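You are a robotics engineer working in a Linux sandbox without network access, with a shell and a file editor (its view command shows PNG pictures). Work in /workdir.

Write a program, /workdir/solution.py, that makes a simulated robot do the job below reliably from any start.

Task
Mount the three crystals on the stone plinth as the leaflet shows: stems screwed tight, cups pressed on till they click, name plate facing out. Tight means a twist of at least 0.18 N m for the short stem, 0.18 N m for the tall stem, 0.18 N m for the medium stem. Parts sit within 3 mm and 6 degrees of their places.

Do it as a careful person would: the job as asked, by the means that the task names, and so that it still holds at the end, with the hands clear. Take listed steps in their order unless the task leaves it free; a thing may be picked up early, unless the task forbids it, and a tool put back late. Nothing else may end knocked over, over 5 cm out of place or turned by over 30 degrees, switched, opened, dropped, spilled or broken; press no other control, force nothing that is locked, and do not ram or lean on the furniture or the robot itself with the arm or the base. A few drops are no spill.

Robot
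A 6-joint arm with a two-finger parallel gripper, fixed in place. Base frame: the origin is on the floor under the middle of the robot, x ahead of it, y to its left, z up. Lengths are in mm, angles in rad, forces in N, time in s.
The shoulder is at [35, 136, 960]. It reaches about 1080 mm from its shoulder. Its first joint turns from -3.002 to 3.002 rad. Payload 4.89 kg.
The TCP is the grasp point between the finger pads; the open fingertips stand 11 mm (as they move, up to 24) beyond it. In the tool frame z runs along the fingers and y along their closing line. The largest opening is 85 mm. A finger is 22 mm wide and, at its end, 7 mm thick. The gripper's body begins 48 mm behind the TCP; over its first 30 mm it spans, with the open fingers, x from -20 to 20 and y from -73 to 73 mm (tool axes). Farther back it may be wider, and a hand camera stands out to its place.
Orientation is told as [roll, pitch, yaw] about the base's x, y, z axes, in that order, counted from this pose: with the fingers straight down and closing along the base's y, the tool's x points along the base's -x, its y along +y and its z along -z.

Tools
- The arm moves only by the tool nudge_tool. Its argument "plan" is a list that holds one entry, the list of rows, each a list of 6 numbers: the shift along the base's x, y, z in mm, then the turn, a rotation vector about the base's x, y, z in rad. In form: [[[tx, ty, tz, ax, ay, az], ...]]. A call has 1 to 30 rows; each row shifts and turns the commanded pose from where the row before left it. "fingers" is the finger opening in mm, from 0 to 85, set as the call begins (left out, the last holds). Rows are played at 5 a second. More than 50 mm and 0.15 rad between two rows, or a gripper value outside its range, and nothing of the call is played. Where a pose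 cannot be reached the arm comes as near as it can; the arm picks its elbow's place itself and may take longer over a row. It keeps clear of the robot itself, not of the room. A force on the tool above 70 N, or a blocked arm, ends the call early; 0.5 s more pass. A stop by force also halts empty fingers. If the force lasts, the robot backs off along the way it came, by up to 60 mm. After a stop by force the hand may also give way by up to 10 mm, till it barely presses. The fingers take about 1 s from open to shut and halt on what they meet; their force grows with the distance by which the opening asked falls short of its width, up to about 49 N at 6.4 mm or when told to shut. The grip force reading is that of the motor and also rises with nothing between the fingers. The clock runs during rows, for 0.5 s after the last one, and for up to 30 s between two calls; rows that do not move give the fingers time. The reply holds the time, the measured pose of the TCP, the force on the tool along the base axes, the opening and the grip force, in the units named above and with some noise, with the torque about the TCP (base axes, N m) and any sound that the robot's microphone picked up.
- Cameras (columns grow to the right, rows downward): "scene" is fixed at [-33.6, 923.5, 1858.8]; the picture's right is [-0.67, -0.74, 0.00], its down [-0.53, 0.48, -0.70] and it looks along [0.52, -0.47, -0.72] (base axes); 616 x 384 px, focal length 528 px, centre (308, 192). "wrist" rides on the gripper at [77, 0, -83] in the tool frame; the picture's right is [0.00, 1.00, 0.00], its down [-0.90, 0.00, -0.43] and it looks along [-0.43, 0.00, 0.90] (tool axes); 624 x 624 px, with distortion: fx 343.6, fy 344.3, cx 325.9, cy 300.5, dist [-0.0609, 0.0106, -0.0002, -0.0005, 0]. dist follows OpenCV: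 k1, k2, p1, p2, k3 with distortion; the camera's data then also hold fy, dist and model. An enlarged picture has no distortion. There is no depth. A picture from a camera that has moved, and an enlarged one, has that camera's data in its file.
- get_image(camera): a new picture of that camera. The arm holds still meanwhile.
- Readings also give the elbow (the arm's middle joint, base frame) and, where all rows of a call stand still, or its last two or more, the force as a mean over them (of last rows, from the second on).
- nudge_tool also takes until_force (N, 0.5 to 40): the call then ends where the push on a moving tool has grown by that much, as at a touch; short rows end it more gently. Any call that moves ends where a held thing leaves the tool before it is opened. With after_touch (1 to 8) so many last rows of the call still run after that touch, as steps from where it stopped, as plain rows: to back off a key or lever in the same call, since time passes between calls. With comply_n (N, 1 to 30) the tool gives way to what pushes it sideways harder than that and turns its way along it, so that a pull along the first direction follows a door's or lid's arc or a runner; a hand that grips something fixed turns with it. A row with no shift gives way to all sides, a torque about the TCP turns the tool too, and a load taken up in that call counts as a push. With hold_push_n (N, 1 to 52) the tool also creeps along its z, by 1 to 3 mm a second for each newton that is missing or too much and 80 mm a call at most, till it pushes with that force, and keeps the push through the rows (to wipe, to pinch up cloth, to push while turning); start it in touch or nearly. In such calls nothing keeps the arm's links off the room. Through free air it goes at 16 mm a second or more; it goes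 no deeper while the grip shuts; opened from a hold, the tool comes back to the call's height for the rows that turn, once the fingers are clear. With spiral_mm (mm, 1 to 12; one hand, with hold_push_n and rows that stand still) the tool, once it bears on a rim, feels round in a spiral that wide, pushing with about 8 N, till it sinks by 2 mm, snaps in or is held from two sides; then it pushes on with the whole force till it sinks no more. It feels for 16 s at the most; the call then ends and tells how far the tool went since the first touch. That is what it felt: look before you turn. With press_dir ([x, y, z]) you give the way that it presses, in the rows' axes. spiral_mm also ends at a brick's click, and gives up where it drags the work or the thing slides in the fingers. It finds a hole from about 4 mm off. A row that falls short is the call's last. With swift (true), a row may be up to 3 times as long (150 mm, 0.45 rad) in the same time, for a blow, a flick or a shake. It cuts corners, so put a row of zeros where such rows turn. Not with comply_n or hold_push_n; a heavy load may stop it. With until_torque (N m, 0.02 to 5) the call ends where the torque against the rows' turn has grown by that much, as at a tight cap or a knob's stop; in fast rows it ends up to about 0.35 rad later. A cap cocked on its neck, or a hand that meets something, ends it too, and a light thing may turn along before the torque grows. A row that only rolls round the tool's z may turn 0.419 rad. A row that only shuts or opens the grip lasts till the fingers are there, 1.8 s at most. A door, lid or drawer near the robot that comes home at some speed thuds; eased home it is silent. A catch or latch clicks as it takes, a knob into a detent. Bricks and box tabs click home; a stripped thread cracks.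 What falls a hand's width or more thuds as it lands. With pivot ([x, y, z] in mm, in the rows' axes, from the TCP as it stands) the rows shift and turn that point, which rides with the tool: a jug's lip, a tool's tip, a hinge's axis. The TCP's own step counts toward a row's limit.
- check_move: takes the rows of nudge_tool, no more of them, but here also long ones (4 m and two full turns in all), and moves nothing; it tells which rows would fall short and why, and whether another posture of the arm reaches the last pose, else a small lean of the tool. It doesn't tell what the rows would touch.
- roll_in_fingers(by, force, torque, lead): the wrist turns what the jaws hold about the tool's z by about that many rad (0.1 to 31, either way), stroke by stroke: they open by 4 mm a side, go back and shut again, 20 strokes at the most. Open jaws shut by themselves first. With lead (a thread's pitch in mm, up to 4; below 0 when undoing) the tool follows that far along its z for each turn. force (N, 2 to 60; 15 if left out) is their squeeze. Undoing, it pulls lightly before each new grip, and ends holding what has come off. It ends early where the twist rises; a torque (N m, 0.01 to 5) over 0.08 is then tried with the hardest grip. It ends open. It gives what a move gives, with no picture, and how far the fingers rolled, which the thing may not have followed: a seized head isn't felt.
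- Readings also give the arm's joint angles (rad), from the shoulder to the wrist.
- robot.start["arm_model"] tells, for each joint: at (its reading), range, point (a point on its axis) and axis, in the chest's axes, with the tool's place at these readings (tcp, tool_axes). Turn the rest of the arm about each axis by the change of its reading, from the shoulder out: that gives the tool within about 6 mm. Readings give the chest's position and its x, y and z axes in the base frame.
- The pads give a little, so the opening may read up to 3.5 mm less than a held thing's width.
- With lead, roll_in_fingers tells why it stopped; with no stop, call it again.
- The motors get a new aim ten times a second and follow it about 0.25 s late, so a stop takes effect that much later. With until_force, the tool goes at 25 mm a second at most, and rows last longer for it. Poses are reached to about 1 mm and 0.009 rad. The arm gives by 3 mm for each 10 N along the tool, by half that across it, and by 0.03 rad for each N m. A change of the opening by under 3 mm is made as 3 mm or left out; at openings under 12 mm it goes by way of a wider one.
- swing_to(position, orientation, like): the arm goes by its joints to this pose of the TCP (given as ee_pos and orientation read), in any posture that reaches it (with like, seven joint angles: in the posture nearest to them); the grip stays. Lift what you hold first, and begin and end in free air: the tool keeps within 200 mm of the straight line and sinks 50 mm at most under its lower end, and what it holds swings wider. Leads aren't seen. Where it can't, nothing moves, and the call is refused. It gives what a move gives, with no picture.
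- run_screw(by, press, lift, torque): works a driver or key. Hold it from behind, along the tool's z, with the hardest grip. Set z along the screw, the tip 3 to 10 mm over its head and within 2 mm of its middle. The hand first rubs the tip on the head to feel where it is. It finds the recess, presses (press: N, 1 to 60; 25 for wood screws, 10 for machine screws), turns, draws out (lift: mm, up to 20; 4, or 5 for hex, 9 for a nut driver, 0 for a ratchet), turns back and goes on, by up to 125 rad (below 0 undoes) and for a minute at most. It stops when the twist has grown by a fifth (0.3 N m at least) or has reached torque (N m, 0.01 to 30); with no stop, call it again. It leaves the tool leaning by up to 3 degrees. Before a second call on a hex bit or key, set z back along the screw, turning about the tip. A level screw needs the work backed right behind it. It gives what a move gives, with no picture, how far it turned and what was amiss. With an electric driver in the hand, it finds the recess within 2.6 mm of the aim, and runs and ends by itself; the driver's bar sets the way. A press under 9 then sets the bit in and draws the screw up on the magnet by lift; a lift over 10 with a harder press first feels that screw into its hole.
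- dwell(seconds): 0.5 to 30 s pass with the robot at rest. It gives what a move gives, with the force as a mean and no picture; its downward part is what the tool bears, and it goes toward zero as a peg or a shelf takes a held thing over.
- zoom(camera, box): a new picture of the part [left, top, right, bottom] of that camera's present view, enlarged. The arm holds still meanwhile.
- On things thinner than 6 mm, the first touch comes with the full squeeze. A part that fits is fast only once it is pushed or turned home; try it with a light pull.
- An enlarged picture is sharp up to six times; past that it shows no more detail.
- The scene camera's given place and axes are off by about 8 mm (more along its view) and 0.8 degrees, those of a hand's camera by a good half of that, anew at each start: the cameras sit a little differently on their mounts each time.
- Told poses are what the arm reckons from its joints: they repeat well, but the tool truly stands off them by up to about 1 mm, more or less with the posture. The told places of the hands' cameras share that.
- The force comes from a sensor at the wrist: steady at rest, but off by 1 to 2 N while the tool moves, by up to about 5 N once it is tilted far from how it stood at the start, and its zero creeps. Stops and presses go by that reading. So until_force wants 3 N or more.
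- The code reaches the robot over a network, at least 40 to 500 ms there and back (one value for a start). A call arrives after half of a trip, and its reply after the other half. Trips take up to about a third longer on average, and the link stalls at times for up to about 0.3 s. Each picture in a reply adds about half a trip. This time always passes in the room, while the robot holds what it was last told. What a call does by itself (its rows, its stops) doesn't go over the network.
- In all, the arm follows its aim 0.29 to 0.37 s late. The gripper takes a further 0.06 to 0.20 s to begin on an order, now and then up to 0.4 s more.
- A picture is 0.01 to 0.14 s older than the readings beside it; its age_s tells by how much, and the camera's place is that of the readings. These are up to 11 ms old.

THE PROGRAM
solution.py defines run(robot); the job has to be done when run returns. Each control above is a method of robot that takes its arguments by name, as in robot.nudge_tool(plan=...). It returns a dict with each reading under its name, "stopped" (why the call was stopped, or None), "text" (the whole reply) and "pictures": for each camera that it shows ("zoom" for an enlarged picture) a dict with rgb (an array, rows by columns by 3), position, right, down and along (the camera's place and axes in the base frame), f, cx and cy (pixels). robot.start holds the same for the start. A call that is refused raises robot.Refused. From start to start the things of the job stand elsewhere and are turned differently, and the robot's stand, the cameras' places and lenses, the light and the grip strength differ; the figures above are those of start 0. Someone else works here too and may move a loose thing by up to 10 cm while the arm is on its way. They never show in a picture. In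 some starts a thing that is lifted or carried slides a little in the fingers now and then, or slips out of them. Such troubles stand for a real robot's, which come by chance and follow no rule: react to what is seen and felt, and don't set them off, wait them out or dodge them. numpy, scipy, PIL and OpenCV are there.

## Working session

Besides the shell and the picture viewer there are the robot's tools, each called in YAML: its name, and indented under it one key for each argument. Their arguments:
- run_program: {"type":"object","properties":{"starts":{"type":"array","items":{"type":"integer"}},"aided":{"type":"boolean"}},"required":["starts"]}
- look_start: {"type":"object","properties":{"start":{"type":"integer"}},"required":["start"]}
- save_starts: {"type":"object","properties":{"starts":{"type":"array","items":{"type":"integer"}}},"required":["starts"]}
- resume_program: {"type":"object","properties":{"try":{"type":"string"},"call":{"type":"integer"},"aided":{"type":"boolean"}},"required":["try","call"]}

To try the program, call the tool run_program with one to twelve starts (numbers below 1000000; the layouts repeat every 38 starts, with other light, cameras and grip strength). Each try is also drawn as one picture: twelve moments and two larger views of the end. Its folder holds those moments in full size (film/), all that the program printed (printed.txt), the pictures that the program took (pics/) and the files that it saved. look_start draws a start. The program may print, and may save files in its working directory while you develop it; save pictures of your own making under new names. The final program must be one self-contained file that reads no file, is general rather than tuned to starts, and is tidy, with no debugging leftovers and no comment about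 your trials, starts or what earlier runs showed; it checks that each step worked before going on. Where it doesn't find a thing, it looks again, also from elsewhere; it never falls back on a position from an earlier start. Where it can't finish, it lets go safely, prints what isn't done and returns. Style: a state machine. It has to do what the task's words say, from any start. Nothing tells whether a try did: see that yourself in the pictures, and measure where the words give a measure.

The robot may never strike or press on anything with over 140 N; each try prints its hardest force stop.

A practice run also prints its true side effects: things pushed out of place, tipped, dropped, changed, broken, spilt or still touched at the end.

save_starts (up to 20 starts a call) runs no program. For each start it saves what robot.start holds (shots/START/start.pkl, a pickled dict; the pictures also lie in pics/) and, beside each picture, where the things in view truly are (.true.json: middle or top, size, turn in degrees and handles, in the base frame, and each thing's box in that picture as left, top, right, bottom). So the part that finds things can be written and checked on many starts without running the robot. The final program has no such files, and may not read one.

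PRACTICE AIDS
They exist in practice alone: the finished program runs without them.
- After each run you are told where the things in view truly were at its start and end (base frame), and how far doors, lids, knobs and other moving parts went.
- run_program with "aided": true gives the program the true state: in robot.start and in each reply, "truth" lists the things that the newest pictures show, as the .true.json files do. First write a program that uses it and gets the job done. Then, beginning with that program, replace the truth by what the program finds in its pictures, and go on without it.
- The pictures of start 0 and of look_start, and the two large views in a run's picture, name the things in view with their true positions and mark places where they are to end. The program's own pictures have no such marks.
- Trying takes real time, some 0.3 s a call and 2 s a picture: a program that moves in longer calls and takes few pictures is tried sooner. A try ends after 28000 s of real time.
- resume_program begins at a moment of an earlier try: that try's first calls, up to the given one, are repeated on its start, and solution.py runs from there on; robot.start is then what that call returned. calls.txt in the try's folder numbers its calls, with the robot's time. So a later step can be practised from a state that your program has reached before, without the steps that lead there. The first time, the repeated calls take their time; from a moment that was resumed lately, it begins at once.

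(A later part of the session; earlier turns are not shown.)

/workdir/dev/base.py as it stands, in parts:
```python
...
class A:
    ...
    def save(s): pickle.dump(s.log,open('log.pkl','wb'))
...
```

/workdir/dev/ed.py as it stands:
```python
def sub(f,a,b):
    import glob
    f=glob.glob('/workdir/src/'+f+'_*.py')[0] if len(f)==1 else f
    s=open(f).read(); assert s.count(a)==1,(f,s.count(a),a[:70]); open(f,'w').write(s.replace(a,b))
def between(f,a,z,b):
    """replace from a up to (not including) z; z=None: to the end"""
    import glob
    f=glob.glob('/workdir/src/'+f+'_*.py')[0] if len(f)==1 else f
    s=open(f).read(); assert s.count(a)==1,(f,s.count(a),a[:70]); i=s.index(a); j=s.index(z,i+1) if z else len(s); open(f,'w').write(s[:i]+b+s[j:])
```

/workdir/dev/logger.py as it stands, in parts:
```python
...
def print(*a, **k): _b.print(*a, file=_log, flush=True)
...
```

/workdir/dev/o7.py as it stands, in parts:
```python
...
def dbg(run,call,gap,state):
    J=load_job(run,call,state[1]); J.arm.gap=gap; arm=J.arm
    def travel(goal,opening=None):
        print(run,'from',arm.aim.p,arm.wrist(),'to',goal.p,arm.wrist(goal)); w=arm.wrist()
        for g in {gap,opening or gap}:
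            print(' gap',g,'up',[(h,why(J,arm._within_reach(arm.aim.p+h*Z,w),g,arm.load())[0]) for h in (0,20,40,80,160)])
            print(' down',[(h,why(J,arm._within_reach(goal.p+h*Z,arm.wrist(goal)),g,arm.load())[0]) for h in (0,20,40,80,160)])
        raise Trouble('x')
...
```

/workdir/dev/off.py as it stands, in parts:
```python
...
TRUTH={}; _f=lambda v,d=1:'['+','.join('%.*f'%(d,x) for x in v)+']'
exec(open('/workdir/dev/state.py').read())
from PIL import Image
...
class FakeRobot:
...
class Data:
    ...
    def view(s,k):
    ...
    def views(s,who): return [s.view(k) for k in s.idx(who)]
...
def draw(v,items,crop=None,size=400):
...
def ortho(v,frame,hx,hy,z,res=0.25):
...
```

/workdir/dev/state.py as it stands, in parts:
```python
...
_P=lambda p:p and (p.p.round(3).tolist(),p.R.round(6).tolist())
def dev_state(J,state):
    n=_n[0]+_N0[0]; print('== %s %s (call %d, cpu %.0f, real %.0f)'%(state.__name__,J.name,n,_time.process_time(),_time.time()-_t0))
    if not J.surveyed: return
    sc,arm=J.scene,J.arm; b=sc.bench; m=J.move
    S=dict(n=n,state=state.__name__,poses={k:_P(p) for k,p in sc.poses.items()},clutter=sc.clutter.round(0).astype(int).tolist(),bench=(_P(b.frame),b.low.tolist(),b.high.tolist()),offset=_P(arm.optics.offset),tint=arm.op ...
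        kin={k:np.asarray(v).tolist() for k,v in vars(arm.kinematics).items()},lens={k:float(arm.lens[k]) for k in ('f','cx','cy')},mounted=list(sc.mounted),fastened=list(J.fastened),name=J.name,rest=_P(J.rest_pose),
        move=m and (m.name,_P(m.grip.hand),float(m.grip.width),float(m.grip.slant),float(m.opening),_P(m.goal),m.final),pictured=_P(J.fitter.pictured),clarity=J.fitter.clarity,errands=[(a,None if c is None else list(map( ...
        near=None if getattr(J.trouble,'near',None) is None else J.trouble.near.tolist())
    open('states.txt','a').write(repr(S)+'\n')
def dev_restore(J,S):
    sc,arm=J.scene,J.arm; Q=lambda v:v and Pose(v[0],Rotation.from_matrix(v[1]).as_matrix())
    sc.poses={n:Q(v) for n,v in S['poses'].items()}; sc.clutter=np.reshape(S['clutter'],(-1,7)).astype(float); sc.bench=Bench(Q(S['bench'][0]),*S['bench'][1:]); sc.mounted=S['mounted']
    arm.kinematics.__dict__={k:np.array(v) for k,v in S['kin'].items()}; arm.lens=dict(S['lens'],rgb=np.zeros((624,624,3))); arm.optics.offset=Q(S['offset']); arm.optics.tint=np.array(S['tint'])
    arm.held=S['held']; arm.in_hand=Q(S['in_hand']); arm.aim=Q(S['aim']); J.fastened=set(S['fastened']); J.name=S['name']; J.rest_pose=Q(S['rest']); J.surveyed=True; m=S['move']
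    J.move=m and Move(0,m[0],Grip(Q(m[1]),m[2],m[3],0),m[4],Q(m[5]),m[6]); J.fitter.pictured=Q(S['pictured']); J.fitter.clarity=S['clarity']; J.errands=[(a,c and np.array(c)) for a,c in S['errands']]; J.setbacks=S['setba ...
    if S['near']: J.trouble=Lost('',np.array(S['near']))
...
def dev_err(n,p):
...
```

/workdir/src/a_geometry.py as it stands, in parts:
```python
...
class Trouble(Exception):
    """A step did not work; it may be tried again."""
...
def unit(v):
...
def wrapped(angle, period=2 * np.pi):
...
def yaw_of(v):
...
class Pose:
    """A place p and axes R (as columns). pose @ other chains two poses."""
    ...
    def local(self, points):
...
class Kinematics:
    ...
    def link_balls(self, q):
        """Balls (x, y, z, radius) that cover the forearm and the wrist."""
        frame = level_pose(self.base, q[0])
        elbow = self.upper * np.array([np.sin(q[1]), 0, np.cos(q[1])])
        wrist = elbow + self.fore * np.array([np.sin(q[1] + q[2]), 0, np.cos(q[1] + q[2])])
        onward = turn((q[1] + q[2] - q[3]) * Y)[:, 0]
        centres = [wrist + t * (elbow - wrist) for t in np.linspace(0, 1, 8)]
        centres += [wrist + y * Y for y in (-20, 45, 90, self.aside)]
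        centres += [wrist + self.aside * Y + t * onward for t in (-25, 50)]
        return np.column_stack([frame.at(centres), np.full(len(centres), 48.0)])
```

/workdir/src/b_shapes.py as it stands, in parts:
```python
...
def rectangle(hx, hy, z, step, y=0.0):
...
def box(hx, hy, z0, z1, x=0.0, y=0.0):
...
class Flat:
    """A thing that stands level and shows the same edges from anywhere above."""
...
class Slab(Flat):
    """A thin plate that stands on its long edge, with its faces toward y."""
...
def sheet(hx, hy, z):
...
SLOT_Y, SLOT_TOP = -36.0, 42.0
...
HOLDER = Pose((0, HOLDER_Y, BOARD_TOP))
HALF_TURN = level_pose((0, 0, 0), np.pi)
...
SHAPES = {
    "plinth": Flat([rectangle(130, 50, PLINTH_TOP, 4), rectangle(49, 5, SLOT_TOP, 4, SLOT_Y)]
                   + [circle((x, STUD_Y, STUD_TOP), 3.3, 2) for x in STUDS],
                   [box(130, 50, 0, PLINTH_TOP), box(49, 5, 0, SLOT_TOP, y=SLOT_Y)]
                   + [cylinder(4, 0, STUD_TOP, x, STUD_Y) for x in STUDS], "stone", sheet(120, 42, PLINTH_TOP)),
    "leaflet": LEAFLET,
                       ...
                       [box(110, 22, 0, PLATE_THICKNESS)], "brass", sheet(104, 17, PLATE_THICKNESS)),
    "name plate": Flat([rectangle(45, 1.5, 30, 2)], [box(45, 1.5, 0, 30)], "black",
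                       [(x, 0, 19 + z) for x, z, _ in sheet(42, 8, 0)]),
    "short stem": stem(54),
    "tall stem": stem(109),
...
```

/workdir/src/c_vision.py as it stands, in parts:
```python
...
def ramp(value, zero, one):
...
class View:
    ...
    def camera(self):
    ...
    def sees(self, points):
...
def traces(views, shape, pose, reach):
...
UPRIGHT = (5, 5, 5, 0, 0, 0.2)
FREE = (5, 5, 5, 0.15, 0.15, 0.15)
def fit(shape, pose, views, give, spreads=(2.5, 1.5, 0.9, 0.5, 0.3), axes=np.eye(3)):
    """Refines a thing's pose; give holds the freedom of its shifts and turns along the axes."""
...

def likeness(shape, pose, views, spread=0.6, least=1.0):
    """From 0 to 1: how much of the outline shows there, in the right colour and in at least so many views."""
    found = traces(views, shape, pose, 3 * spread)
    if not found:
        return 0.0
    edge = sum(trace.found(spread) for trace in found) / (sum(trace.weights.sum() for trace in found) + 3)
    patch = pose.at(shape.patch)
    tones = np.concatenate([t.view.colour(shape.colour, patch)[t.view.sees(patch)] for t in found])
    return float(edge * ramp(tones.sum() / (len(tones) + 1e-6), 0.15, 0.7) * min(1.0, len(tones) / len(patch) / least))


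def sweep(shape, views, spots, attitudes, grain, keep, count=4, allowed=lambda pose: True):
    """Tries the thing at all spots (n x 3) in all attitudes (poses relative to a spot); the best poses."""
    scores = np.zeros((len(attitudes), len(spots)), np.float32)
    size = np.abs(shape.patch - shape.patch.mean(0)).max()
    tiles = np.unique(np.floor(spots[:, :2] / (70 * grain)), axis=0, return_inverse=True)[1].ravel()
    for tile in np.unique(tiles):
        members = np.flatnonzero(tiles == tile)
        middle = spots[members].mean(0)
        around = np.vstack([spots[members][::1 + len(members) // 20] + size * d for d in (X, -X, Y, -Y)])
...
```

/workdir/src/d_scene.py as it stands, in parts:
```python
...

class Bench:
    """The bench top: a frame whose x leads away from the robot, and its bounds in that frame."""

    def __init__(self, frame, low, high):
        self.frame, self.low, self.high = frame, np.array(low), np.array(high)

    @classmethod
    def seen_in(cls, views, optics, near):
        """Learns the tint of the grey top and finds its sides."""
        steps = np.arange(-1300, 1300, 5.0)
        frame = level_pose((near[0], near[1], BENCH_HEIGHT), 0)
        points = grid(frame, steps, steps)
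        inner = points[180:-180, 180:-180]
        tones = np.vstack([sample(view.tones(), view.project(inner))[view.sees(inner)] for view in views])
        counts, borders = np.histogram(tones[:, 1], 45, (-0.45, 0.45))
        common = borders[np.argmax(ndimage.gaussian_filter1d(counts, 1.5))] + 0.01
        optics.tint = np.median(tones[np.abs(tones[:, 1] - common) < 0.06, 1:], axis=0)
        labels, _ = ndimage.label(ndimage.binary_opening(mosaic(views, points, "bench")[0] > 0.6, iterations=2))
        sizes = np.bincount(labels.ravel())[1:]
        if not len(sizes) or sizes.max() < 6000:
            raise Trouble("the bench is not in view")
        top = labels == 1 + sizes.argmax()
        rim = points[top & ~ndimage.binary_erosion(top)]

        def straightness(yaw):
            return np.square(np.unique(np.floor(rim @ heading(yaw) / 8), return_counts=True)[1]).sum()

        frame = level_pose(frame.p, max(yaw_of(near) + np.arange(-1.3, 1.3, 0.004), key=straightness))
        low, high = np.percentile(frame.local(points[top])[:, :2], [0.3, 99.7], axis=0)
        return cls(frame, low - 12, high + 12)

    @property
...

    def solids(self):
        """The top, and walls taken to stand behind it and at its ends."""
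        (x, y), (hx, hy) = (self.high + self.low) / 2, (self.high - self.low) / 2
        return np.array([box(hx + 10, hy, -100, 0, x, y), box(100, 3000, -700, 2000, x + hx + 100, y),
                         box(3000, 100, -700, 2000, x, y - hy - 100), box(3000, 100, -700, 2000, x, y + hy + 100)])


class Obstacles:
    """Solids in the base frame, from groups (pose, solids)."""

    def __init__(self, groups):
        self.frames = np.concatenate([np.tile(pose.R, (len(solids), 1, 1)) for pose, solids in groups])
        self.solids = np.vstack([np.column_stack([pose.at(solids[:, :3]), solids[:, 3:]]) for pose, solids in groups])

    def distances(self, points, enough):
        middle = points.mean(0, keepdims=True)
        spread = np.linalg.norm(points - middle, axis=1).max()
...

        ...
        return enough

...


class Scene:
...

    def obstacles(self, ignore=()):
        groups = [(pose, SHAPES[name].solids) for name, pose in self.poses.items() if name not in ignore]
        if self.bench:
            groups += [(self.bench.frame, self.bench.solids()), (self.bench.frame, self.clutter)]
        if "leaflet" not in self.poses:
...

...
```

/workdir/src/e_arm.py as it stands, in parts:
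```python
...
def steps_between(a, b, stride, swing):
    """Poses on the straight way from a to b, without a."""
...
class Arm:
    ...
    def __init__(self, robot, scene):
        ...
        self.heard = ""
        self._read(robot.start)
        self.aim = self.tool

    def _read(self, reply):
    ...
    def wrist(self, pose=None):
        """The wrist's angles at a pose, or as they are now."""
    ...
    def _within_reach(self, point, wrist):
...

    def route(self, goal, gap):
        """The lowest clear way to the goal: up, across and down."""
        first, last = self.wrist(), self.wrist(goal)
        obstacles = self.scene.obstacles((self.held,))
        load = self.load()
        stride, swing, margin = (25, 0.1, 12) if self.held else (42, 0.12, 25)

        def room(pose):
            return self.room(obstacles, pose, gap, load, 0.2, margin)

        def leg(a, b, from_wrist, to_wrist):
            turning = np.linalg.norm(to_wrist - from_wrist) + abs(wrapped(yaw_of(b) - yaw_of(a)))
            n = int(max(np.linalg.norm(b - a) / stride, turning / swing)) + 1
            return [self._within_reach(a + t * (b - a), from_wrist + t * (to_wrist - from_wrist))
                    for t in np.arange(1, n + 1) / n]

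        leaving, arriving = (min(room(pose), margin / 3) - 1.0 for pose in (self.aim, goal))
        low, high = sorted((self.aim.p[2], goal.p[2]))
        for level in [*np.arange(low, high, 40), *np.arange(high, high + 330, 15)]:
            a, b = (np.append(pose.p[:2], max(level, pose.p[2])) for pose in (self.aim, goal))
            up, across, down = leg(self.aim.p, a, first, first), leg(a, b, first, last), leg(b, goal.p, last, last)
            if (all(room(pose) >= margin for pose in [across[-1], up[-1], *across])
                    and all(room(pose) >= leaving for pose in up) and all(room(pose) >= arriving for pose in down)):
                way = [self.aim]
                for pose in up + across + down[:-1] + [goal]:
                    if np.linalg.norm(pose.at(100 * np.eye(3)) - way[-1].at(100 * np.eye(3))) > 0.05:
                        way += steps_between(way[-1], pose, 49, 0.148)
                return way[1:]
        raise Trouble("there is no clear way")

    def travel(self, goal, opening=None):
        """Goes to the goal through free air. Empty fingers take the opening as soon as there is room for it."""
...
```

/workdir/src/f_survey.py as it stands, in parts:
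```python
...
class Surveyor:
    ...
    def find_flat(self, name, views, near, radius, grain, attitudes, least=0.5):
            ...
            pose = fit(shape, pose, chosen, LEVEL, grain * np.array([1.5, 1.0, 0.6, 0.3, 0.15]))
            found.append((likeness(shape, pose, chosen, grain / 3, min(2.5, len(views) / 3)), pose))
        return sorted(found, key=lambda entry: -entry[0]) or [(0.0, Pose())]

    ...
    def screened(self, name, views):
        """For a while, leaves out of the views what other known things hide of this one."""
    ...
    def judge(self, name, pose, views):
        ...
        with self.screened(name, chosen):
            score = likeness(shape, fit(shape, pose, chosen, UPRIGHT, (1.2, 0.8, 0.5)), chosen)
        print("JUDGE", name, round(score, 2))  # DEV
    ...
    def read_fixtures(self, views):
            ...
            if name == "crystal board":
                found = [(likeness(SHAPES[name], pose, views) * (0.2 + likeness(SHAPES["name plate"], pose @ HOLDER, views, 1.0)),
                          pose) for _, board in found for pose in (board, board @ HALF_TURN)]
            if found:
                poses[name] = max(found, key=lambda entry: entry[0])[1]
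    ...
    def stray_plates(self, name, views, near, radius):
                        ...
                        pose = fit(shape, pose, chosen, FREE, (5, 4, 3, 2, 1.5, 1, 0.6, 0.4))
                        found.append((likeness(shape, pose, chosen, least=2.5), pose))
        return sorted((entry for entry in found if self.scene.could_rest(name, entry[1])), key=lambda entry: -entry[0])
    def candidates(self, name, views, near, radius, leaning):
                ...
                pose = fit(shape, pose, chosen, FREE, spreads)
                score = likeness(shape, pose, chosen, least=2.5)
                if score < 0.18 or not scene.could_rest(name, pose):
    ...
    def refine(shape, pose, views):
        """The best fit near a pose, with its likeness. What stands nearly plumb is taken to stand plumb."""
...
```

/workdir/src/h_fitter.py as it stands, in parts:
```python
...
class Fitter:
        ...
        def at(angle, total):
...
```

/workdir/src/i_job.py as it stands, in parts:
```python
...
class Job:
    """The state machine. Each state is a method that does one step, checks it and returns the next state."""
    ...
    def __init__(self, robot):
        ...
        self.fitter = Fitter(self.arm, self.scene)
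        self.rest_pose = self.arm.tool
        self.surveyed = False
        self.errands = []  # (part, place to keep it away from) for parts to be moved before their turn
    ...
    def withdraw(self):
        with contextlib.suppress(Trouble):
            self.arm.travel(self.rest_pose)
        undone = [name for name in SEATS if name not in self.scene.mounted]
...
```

View /workdir/runs/021_start20/film.png

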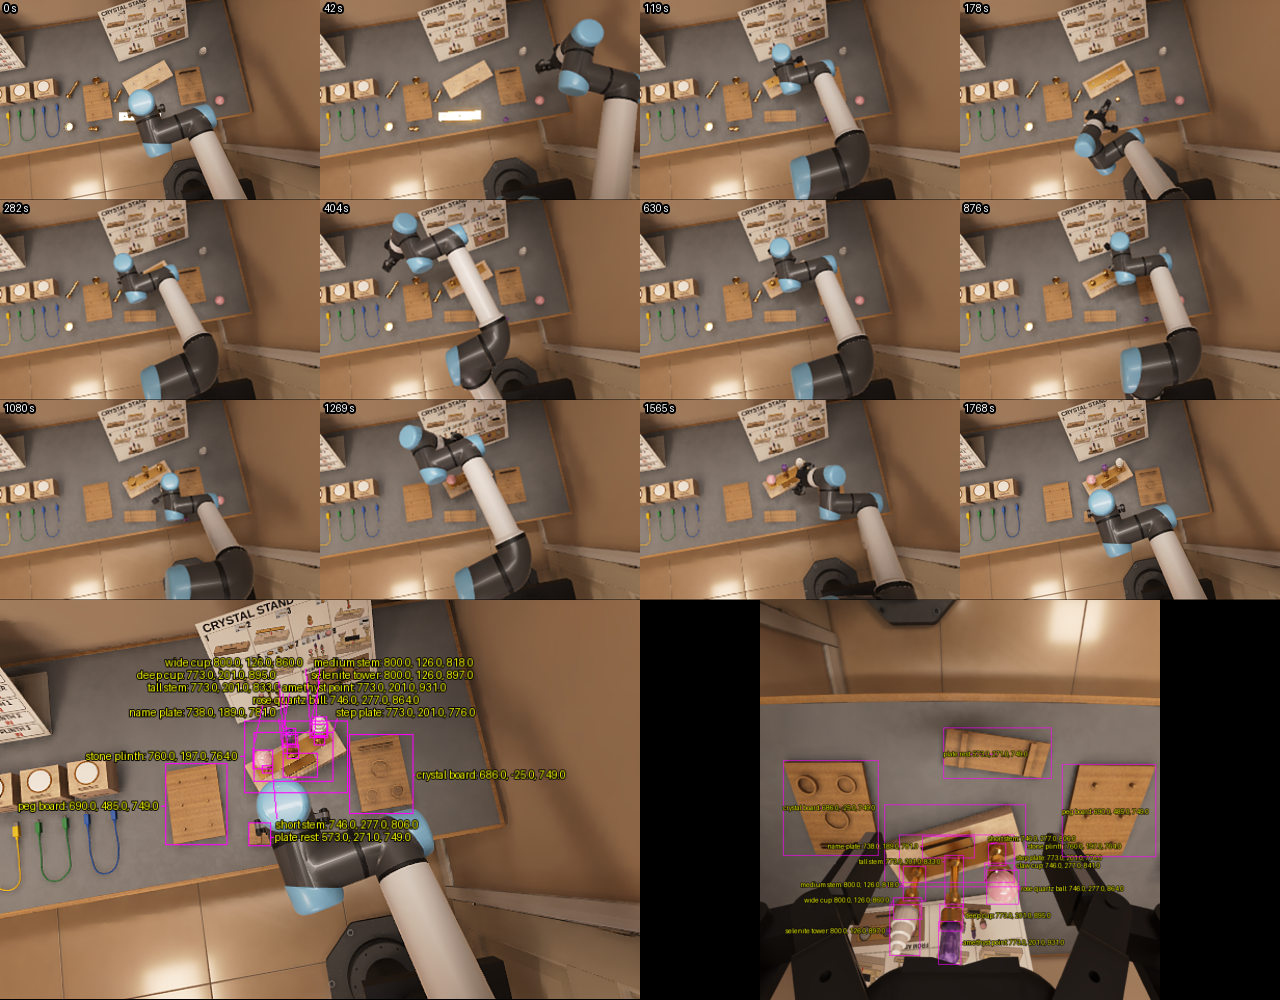

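```bash
cd /workdir && cp -r src /tmp/src_021 && cat > /tmp/e.py <<'EOF'
exec(open('/workdir/dev/ed.py').read())
# --- elbow
sub('a','''        centres += [wrist + y * Y for y in (-20, 45, 90, self.aside)]
''','''        centres += [elbow - y * Y for y in (75, 150)] + [wrist + y * Y for y in (-20, 45, 90, self.aside)]
''')
sub('a','that cover the forearm and the wrist.','that cover the arm from the elbow to the wrist.')
# --- name plate
sub('b','''    "name plate": Flat([rectangle(45, 1.5, 30, 2)], [box(45, 1.5, 0, 30)], "black",
                       [(x, 0, 19 + z) for x, z, _ in sheet(42, 8, 0)]),
''','''    "name plate": Slab(45, 1.5, 30, "black"),
''')
# --- bench sides, walls
sub('d','''        low, high = np.percentile(frame.local(points[top])[:, :2], [0.3, 99.7], axis=0)
        return cls(frame, low - 12, high + 12)
''','''        spread = frame.local(points[top]).T[:2]
        return cls(frame, [-upper_end(-values) - 12 for values in spread], [upper_end(values) + 12 for values in spread])
''')
sub('d','''class Bench:
''','''def upper_end(values):
    """Where values thin out most sharply, near their highest."""
    highest = np.percentile(values, 99.7)
    counts, borders = np.histogram(values, 34, (highest - 140, highest + 30))
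    return borders[1 + np.argmin(np.diff(ndimage.gaussian_filter1d(counts.astype(float), 1.5, mode="nearest")))]


class Bench:
''')
between('d','''    def solids(self):
        """The top, and walls''','class Obstacles','''    def solids(self, leeway=0.0):
        """The top, and walls taken to stand behind it and at its ends, leeway away."""
        (x, y), (hx, hy) = (self.high + self.low) / 2, (self.high - self.low) / 2
        walls = [box(100, 3000, -700, 2000, x + hx + leeway + 100, y)]
        walls += [box(3000, 100, -700, 2000, x, y + side * (hy + leeway + 100)) for side in (-1, 1)]
        return np.array([box(hx + 10, hy, -100, 0, x, y), *walls])


''')
sub('d','def obstacles(self, ignore=()):','def obstacles(self, ignore=(), leeway=0.0):')
sub('d','self.bench.solids()), (','self.bench.solids(leeway)), (')
between('e','    def route(self','    def travel(','''    def route(self, goal, gap):
        """The lowest clear way to the goal: up, across and down. If need be it bends toward the arm's home."""
        first, last, load = self.wrist(), self.wrist(goal), self.load()
        stride, swing, margin = (25, 0.1, 12) if self.held else (42, 0.12, 25)
        obstacles = {wanted: self.scene.obstacles((self.held,), leeway=wanted + 2) for wanted in (margin, margin / 3)}

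        def room(pose, wanted=margin / 3):
            return self.room(obstacles[wanted], pose, gap, load, 0.2, wanted)

        def leg(a, b, from_wrist, to_wrist):
            turning = np.linalg.norm(to_wrist - from_wrist) + abs(wrapped(yaw_of(b) - yaw_of(a)))
            n = int(max(np.linalg.norm(b - a) / stride, turning / swing)) + 1
            return [self._within_reach(a + t * (b - a), from_wrist + t * (to_wrist - from_wrist))
                    for t in np.arange(1, n + 1) / n]

        leaving, arriving = room(self.aim) - 1.0, room(goal) - 1.0
        low, high = sorted((self.aim.p[2], goal.p[2]))
        levels = [*np.arange(low, high, 40), *np.arange(high, high + 330, 15)]
        for bend, level in itertools.product((0, 0.15, 0.4), levels):
            a, b = (np.append((end.p + bend * (self.home.p - end.p))[:2], max(level, end.p[2])) for end in (self.aim, goal))
            up, across, down = leg(self.aim.p, a, first, first), leg(a, b, first, last), leg(b, goal.p, last, last)
            if (all(room(pose, margin) >= margin for pose in [across[-1], up[-1], *across])
                    and all(room(pose) >= leaving for pose in up) and all(room(pose) >= arriving for pose in down)):
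                way = [self.aim]
                for pose in up + across + down[:-1] + [goal]:
                    if np.linalg.norm(pose.at(100 * np.eye(3)) - way[-1].at(100 * np.eye(3))) > 0.05:
                        way += steps_between(way[-1], pose, 49, 0.148)
                return way[1:]
        raise Trouble("there is no clear way")

''')
sub('e','''        self._read(robot.start)
        self.aim = self.tool
''','''        self._read(robot.start)
        self.home = self.aim = self.tool
''')
# --- likeness
between('c','def likeness(','def sweep(','''def likeness(shape, pose, views, spread=0.6, least=1.0, strict=False):
    """From 0 to 1: how much of the outline shows there, in at least so many views.

    A wrong colour counts for little unless strict, as the hand's shadow dulls what is close to it.
    """
    found = traces(views, shape, pose, 3 * spread)
    if not found:
        return 0.0
    edge = sum(trace.found(spread) for trace in found) / (sum(trace.weights.sum() for trace in found) + 3)
    patch = pose.at(shape.patch)
    tones = np.concatenate([t.view.colour(shape.colour, patch)[t.view.sees(patch)] for t in found])
    colour = max(ramp(tones.sum() / (len(tones) + 1e-6), 0.15, 0.7), 0.0 if strict else 0.85)
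    return float(edge * colour * min(1.0, len(tones) / len(patch) / least))


''')
sub('f','grain / 3, min(2.5, len(views) / 3)), pose))','grain / 3, min(2.5, len(views) / 3), strict=True), pose))')
sub('f','UPRIGHT, (1.2, 0.8, 0.5)), chosen)','UPRIGHT, (1.2, 0.8, 0.5)), chosen, strict=True)')
sub('f','found.append((likeness(shape, pose, chosen, least=2.5), pose))','found.append((likeness(shape, pose, chosen, least=2.5, strict=True), pose))')
sub('f','score = likeness(shape, pose, chosen, least=2.5)','score = likeness(shape, pose, chosen, least=2.5, strict=True)')
sub('f','''                found = [(likeness(SHAPES[name], pose, views) * (0.2 + likeness(SHAPES["name plate"], pose @ HOLDER, views, 1.0)),
                          pose) for _, board in found for pose in (board, board @ HALF_TURN)]
''','''                found = [(likeness(SHAPES[name], pose, views, strict=True)
                          * (0.2 + likeness(SHAPES["name plate"], pose @ HOLDER, views, 1.0, strict=True)), pose)
                         for _, board in found for pose in (board, board @ HALF_TURN)]
''')
sub('i','''        self.rest_pose = self.arm.tool
''','')
sub('i','self.arm.travel(self.rest_pose)','self.arm.travel(self.arm.home)')
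sub('/workdir/dev/state.py','rest=_P(J.rest_pose)','rest=_P(arm.home)')
sub('/workdir/dev/state.py',"J.rest_pose=Q(S['rest'])","arm.home=Q(S['rest'])")
EOF
python /tmp/e.py && grep -l "Mounted: name plate" runs/*/log.txt; grep -h "^PLINTH" runs/021*/log.txt | awk '{printf "%s/%s ", $2, $3}'; echo; grep -n "name plate" runs/021_start20/log.txt | cut -c1-170 | head -30
```

```text
0.86/1.4 0.81/0.2 0.9/0.4 0.77/0.6 0.71/0.7 0.65/0.7 0.82/0.7 0.62/0.7 0.68/0.9 0.72/0.9 0.66/0.6 0.86/0.7 0.86/0.4 0.63/0.7 0.77/0.6 0.81/0.7 0.72/0.9 0.82/0.1 0.74/0.8 0.4/0.2 0.89/0.3 0.62/0.4 0.62/1.0 0.63/1.0 0.88/0.6 0.38/1.1 0.47/0.8 0.86/0.8 0.85/1.3 0.88/0.4 0.88/0.5 0.87/0.5 0.74/1.1 0.66/0.8 0.88/0.4 0.71/1.2 0.77/0.3 0.72/0.8 0.13/1.4 0.86/0.4 0.82/0.2 0.92/0.4 0.86/0.2 0.82/0.6 0.82/0.8 0.67/0.3 0.86/2.3 0.83/0.8 0.78/0.5 0.73/1.0 0.84/1.5 0.82/0.4 0.88/1.2 0.76/0.2 0.87/0.6 0.79/0.2 0.83/0.2 0.73/0.4 0.84/0.3 0.8/0.3 0.7/0.3 
61:JUDGE name plate 0.78
951:INSPECT name plate 0.94 [-3.9 -0.1 -0.3] err[-2.0,-0.5,-0.5] tilt 8/0 yaw-0.2
952:== decide name plate (call 623, cpu 99, real 1382)
953:MISFIT name plate 212.7 -24.3 0.373
954:MISFIT name plate 212.7 -24.3 0.373
955:== grasp name plate (call 623, cpu 100, real 1383)
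956:MOVE name plate True w 3 slant 7 open 19 merit 4.2 [726. 184. 774.] 1.0
959:LAST LOOK name plate 2.6 0.84 err[-2.0,-0.5,-0.5] tilt 8/0 yaw-0.2
964:HOLD name plate 0.34 [-0.5  0.3 -4.8] -0.03 held: err[-0.6,-0.5,-0.4] tilt 8/8 yaw-0.2 seen: err[0.4,-1.2,4.1] tilt 8/8 yaw+0.1
966:== carry name plate (call 630, cpu 100, real 1393)
969:HOLD name plate 0.45 [-0.5 -0.2  0.8] -0.027 held: err[0.0,-0.3,-0.4] tilt 0/0 yaw-0.3 seen: err[0.4,-0.9,3.4] tilt 3/0 yaw-0.3
970:== check_plinth name plate (call 632, cpu 101, real 1398)
973:== insert name plate (call 633, cpu 101, real 1400)
976:LOWERED name plate -0.2
977:== release name plate (call 635, cpu 101, real 1405)
980:== locate name plate (call 637, cpu 101, real 1407)
988:INSPECT name plate 0.83 [3.4 0.6 0.7] err[1.6,0.5,0.5] tilt 7/0 yaw-0.3
989:== decide name plate (call 644, cpu 101, real 1416)
990:MISFIT name plate 3.5 0.7 0.127
998:MISFIT name plate 3.8 0.8 0.127
999:== grasp name plate (call 650, cpu 104, real 1424)
1000:MOVE name plate True w 3 slant 7 open 19 merit 5.4 [726. 184. 774.] 1.0
1003:LAST LOOK name plate 0.3 0.52 err[1.6,0.5,0.5] tilt 7/0 yaw-0.3
1009:HOLD name plate 0.56 [-9.2 -0.1 15.2] -0.307 held: err[0.2,-0.4,0.2] tilt 7/5 yaw-0.4 seen: err[2.8,-2.5,-16.7] tilt 20/5 yaw-2.4
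1011:== carry name plate (call 658, cpu 104, real 1439)
1012:== put_back name plate (call 658, cpu 104, real 1439)
1015:LOWERED name plate 27.1
1018:Setback: the name plate had to be put back.
1019:== recover name plate (call 662, cpu 104, real 1451)
1021:== locate name plate (call 663, cpu 104, real 1452)
```

```bash
cd /workdir && export OMP_NUM_THREADS=1 OPENBLAS_NUM_THREADS=1; timeout 550 python dev/o8.py
```

```text
t0 [ 699. 1774.] 12 [ 700. 1814.] 13 [ 699. 1820.] 14 [ 697. 1810.] 19 [ 704. 1814.] 20 [ 702. 1814.] 21 [ 701. 1812.] t8 [ 703. 1814.] 10 [ 694. 1819.] 11 [ 704. 1813.] 30 [ 703. 1819.] 36 [ 700. 1802.] 37 [ 699. 1814.] 21 [ 701. 1812.] 
```

```bash
cd /workdir && export OMP_NUM_THREADS=1 OPENBLAS_NUM_THREADS=1; cat >> dev/off.py <<'EOF'
def states(run): return [eval(l) for l in open(f'/workdir/runs/{run}/states.txt')]
def inspections(run,name):
    """(job, views, truth) for each locate of name"""
    D=Data('/workdir/runs/'+run); S=states(run)
    for a,b in zip(S,S[1:]):
        if a['state']=='locate' and b['name']==name and name in a['poses']:
            J=Job(FakeRobot(D.start)); dev_restore(J,a); D.arm.optics=J.arm.optics
            ks=[k for k,r in enumerate(D.rec) if a['n']<r['n']<=b['n']]
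            if ks: TRUTH.update(D.rec[ks[-1]]['truth']); yield J,[D.view(k) for k in ks]
EOF
cat > /tmp/t.py <<'EOF'
exec(open('/workdir/dev/off.py').read())
ims=[];n='name plate';sh=SHAPES[n]
for run in ('021_start20','021_start13','021_start14'):
    for J,V in itertools.islice(inspections(run,n),2):
        p=J.scene.poses[n]
        with J.surveyor.screened(n,V): s,q=J.surveyor.refine(sh,p,V)
        print(run,round(s,2),dev_err(n,p),'->',dev_err(n,q),[unit(q.local(v.camera.p)).round(2) for v in V])
        ims.append(np.hstack([draw(v,[],(q.at(sh.middle),60),260) for v in V]))
Image.fromarray(np.hstack([np.vstack(ims[0::2]),np.vstack(ims[1::2])])).save('/tmp/a.png')
EOF
timeout 500 python /tmp/t.py
```

```text
021_start20 0.91 err[-0.1,-0.5,-0.1] tilt 0/0 yaw-0.1 -> err[0.2,-0.5,-0.9] tilt 0/0 yaw-0.2 [array([-0.36, -0.41,  0.84]), array([0.07, 0.05, 1.  ]), array([ 0.28, -0.54,  0.8 ])]
021_start20 0.86 err[0.1,0.3,-0.1] tilt 0/0 yaw-0.3 -> err[-1.9,-0.6,0.1] tilt 7/0 yaw-0.4 [array([ 0.06, -0.71,  0.7 ]), array([ 0.21, -0.06,  0.98]), array([-0.5 , -0.  ,  0.87])]
021_start13 0.8 err[0.2,-0.6,-0.2] tilt 0/0 yaw+0.6 -> err[0.4,-0.5,-0.3] tilt 0/0 yaw+0.8 [array([-0.45, -0.6 ,  0.66]), array([-0.34, -0.2 ,  0.92]), array([ 0.03, -0.61,  0.79])]
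021_start13 0.78 err[-1.7,1.4,0.3] tilt 11/0 yaw+0.6 -> err[0.2,-0.5,-0.1] tilt 0/0 yaw+0.7 [array([ 0.18, -0.56,  0.81]), array([-0.32, -0.55,  0.77]), array([-0.38, -0.  ,  0.92])]
021_start14 0.91 err[-0.7,0.5,-2.1] tilt 0/0 yaw+0.4 -> err[-0.6,0.3,-1.7] tilt 0/0 yaw+0.4 [array([-0.47, -0.38,  0.8 ]), array([ 0.13, -0.19,  0.97]), array([ 0.15, -0.79,  0.6 ])]
021_start14 0.91 err[-1.8,0.3,-1.6] tilt 5/0 yaw+0.4 -> err[-0.4,0.3,-1.8] tilt 0/0 yaw+0.4 [array([ 0.38, -0.68,  0.62]), array([ 0.1 , -0.27,  0.96]), array([-0.25, -0.67,  0.7 ])]
```

View /tmp/a.png

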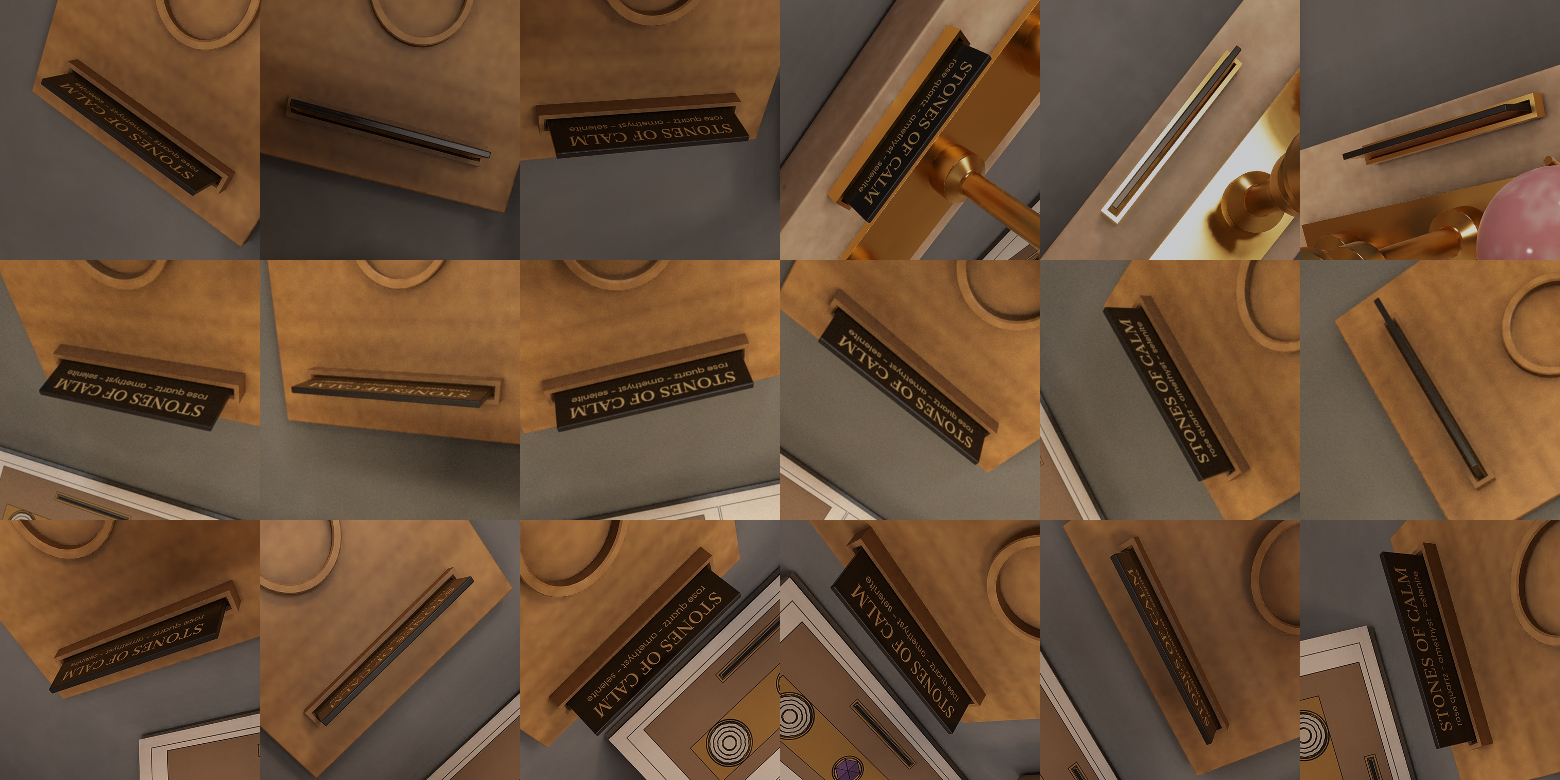

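```bash
cd /workdir && export OMP_NUM_THREADS=1 OPENBLAS_NUM_THREADS=1; cat > /tmp/t.py <<'EOF'
exec(open('/workdir/dev/off.py').read())
ims=[];n='name plate';sh=SHAPES[n]
J,V=list(itertools.islice(inspections('021_start20',n),2))[1]
p=J.scene.poses[n]
with J.surveyor.screened(n,V):
    s,q=J.surveyor.refine(sh,p,V)
    u=fit(sh,p,V,UPRIGHT,(0.8,0.5,0.3,0.3)); f=fit(sh,p,V,FREE,(0.8,0.5,0.3,0.3))
    for x in (p,u,f,q): print(dev_err(n,x),[round(likeness(sh,x,[v],0.4,0.01),2) for v in V],round(likeness(sh,x,V,0.4),2))
for x in (u,q): ims.append(np.hstack([draw(v,[(n,x)],(q.at(sh.middle),55),480) for v in V]))
Image.fromarray(np.vstack(ims)).save('/tmp/a.png')
EOF
timeout 500 python /tmp/t.py
```

```text
err[0.1,0.3,-0.1] tilt 0/0 yaw-0.3 [0.57, 0.69, 0.5] 0.55
err[-0.2,-0.0,-0.3] tilt 0/0 yaw-0.5 [0.88, 0.69, 0.76] 0.72
err[-0.5,-0.2,-0.3] tilt 1/0 yaw-0.4 [0.54, 0.71, 0.76] 0.58
err[-1.9,-0.6,0.1] tilt 7/0 yaw-0.4 [0.84, 0.73, 0.72] 0.81
```

View /tmp/a.png

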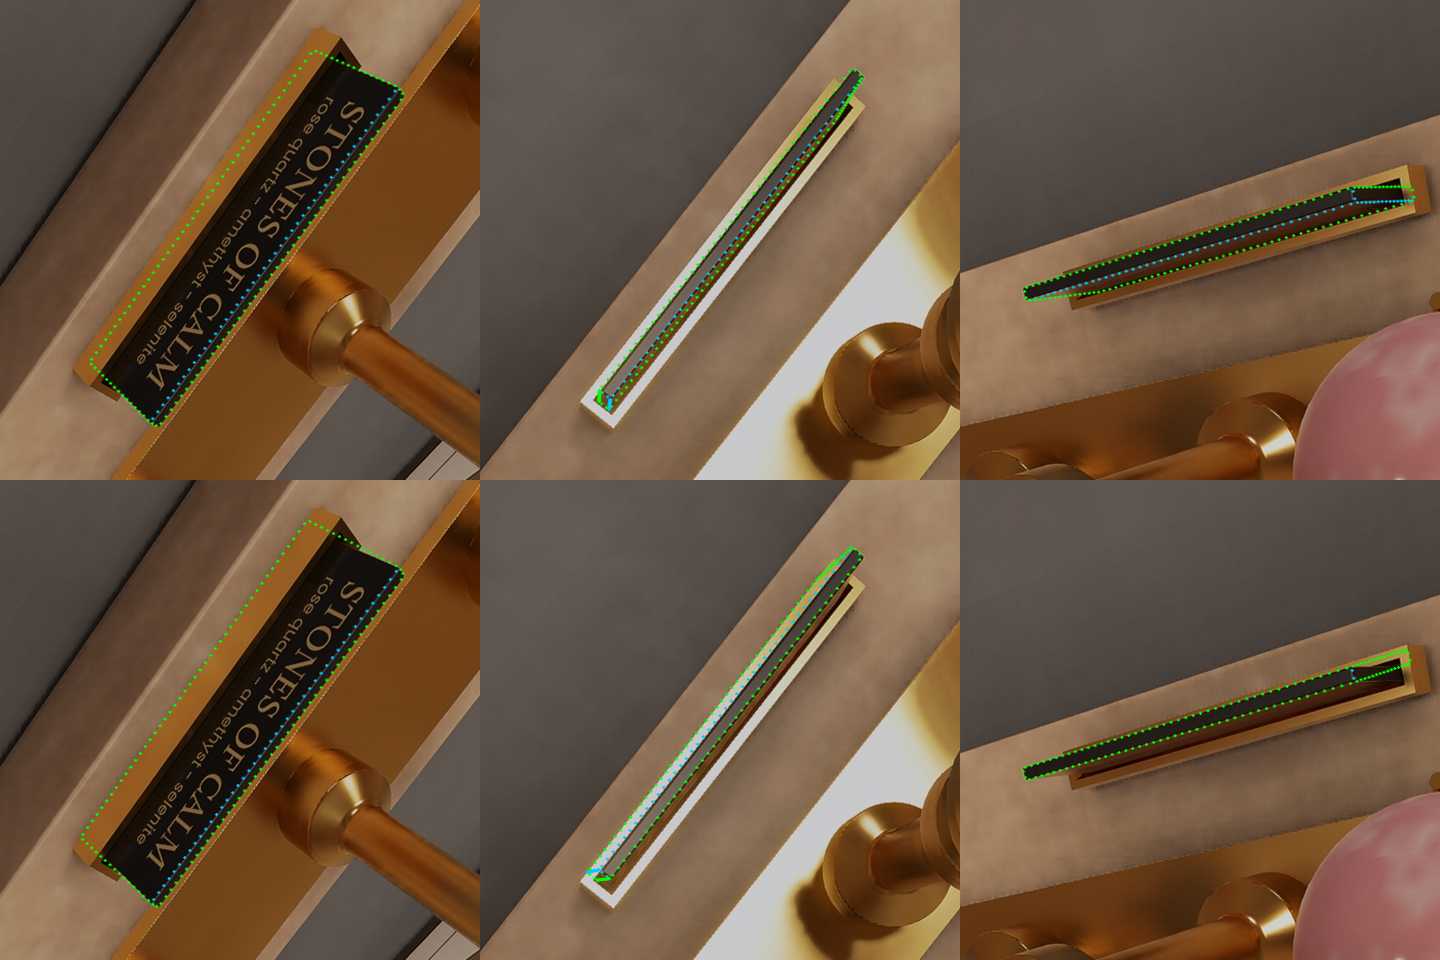

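```bash
cd /workdir && export OMP_NUM_THREADS=1 OPENBLAS_NUM_THREADS=1; cat > /tmp/t.py <<'EOF'
exec(open('/workdir/dev/off.py').read())
ims=[]
for run in ('021_start20','021_start13','021_start14','021_start8'):
    D=Data('runs/'+run); S=states(run); a=[s for s in S if s['state']=='check_plinth']
    for s in (a[1],a[3]):
        J=Job(FakeRobot(D.start)); dev_restore(J,s); D.arm.optics=J.arm.optics
        k=[k for k,r in enumerate(D.rec) if r['n']==s['n']+1][0]; v=D.view(k); P=J.scene.poses['plinth']
        TRUTH.update(D.rec[k]['truth']); print(run,dev_err('plinth',P),P.local(v.camera.p).round())
        ims.append(ortho(v,P@Pose((0,-36,0)),60,15,SLOT_TOP,0.15))
Image.fromarray(np.hstack([np.vstack(ims[0::2]),np.vstack(ims[1::2])])).save('/tmp/a.png')
EOF
timeout 500 python /tmp/t.py
```

```text
021_start20 err[-0.0,-0.6,0.4] tilt 0/0 yaw-0.3 [-100.  -58.  197.]
021_start20 err[-0.0,-0.6,0.4] tilt 0/0 yaw-0.3 [ 26. -39. 221.]
021_start13 err[0.0,-0.6,0.3] tilt 0/0 yaw-0.2 [-60.  86. 194.]
021_start13 err[0.0,-0.6,0.3] tilt 0/0 yaw-0.2 [ 99.  85. 219.]
021_start14 err[-0.7,-0.1,-1.6] tilt 0/0 yaw+0.1 [-37. -60. 183.]
021_start14 err[0.3,-0.1,-1.6] tilt 0/0 yaw+0.1 [ 28. -39. 219.]
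021_start8 err[-0.1,-0.5,-0.2] tilt 0/0 yaw+0.2 [-59. -60. 191.]
021_start8 err[-0.1,-0.5,-0.2] tilt 0/0 yaw+0.2 [ 26. -41. 215.]
```

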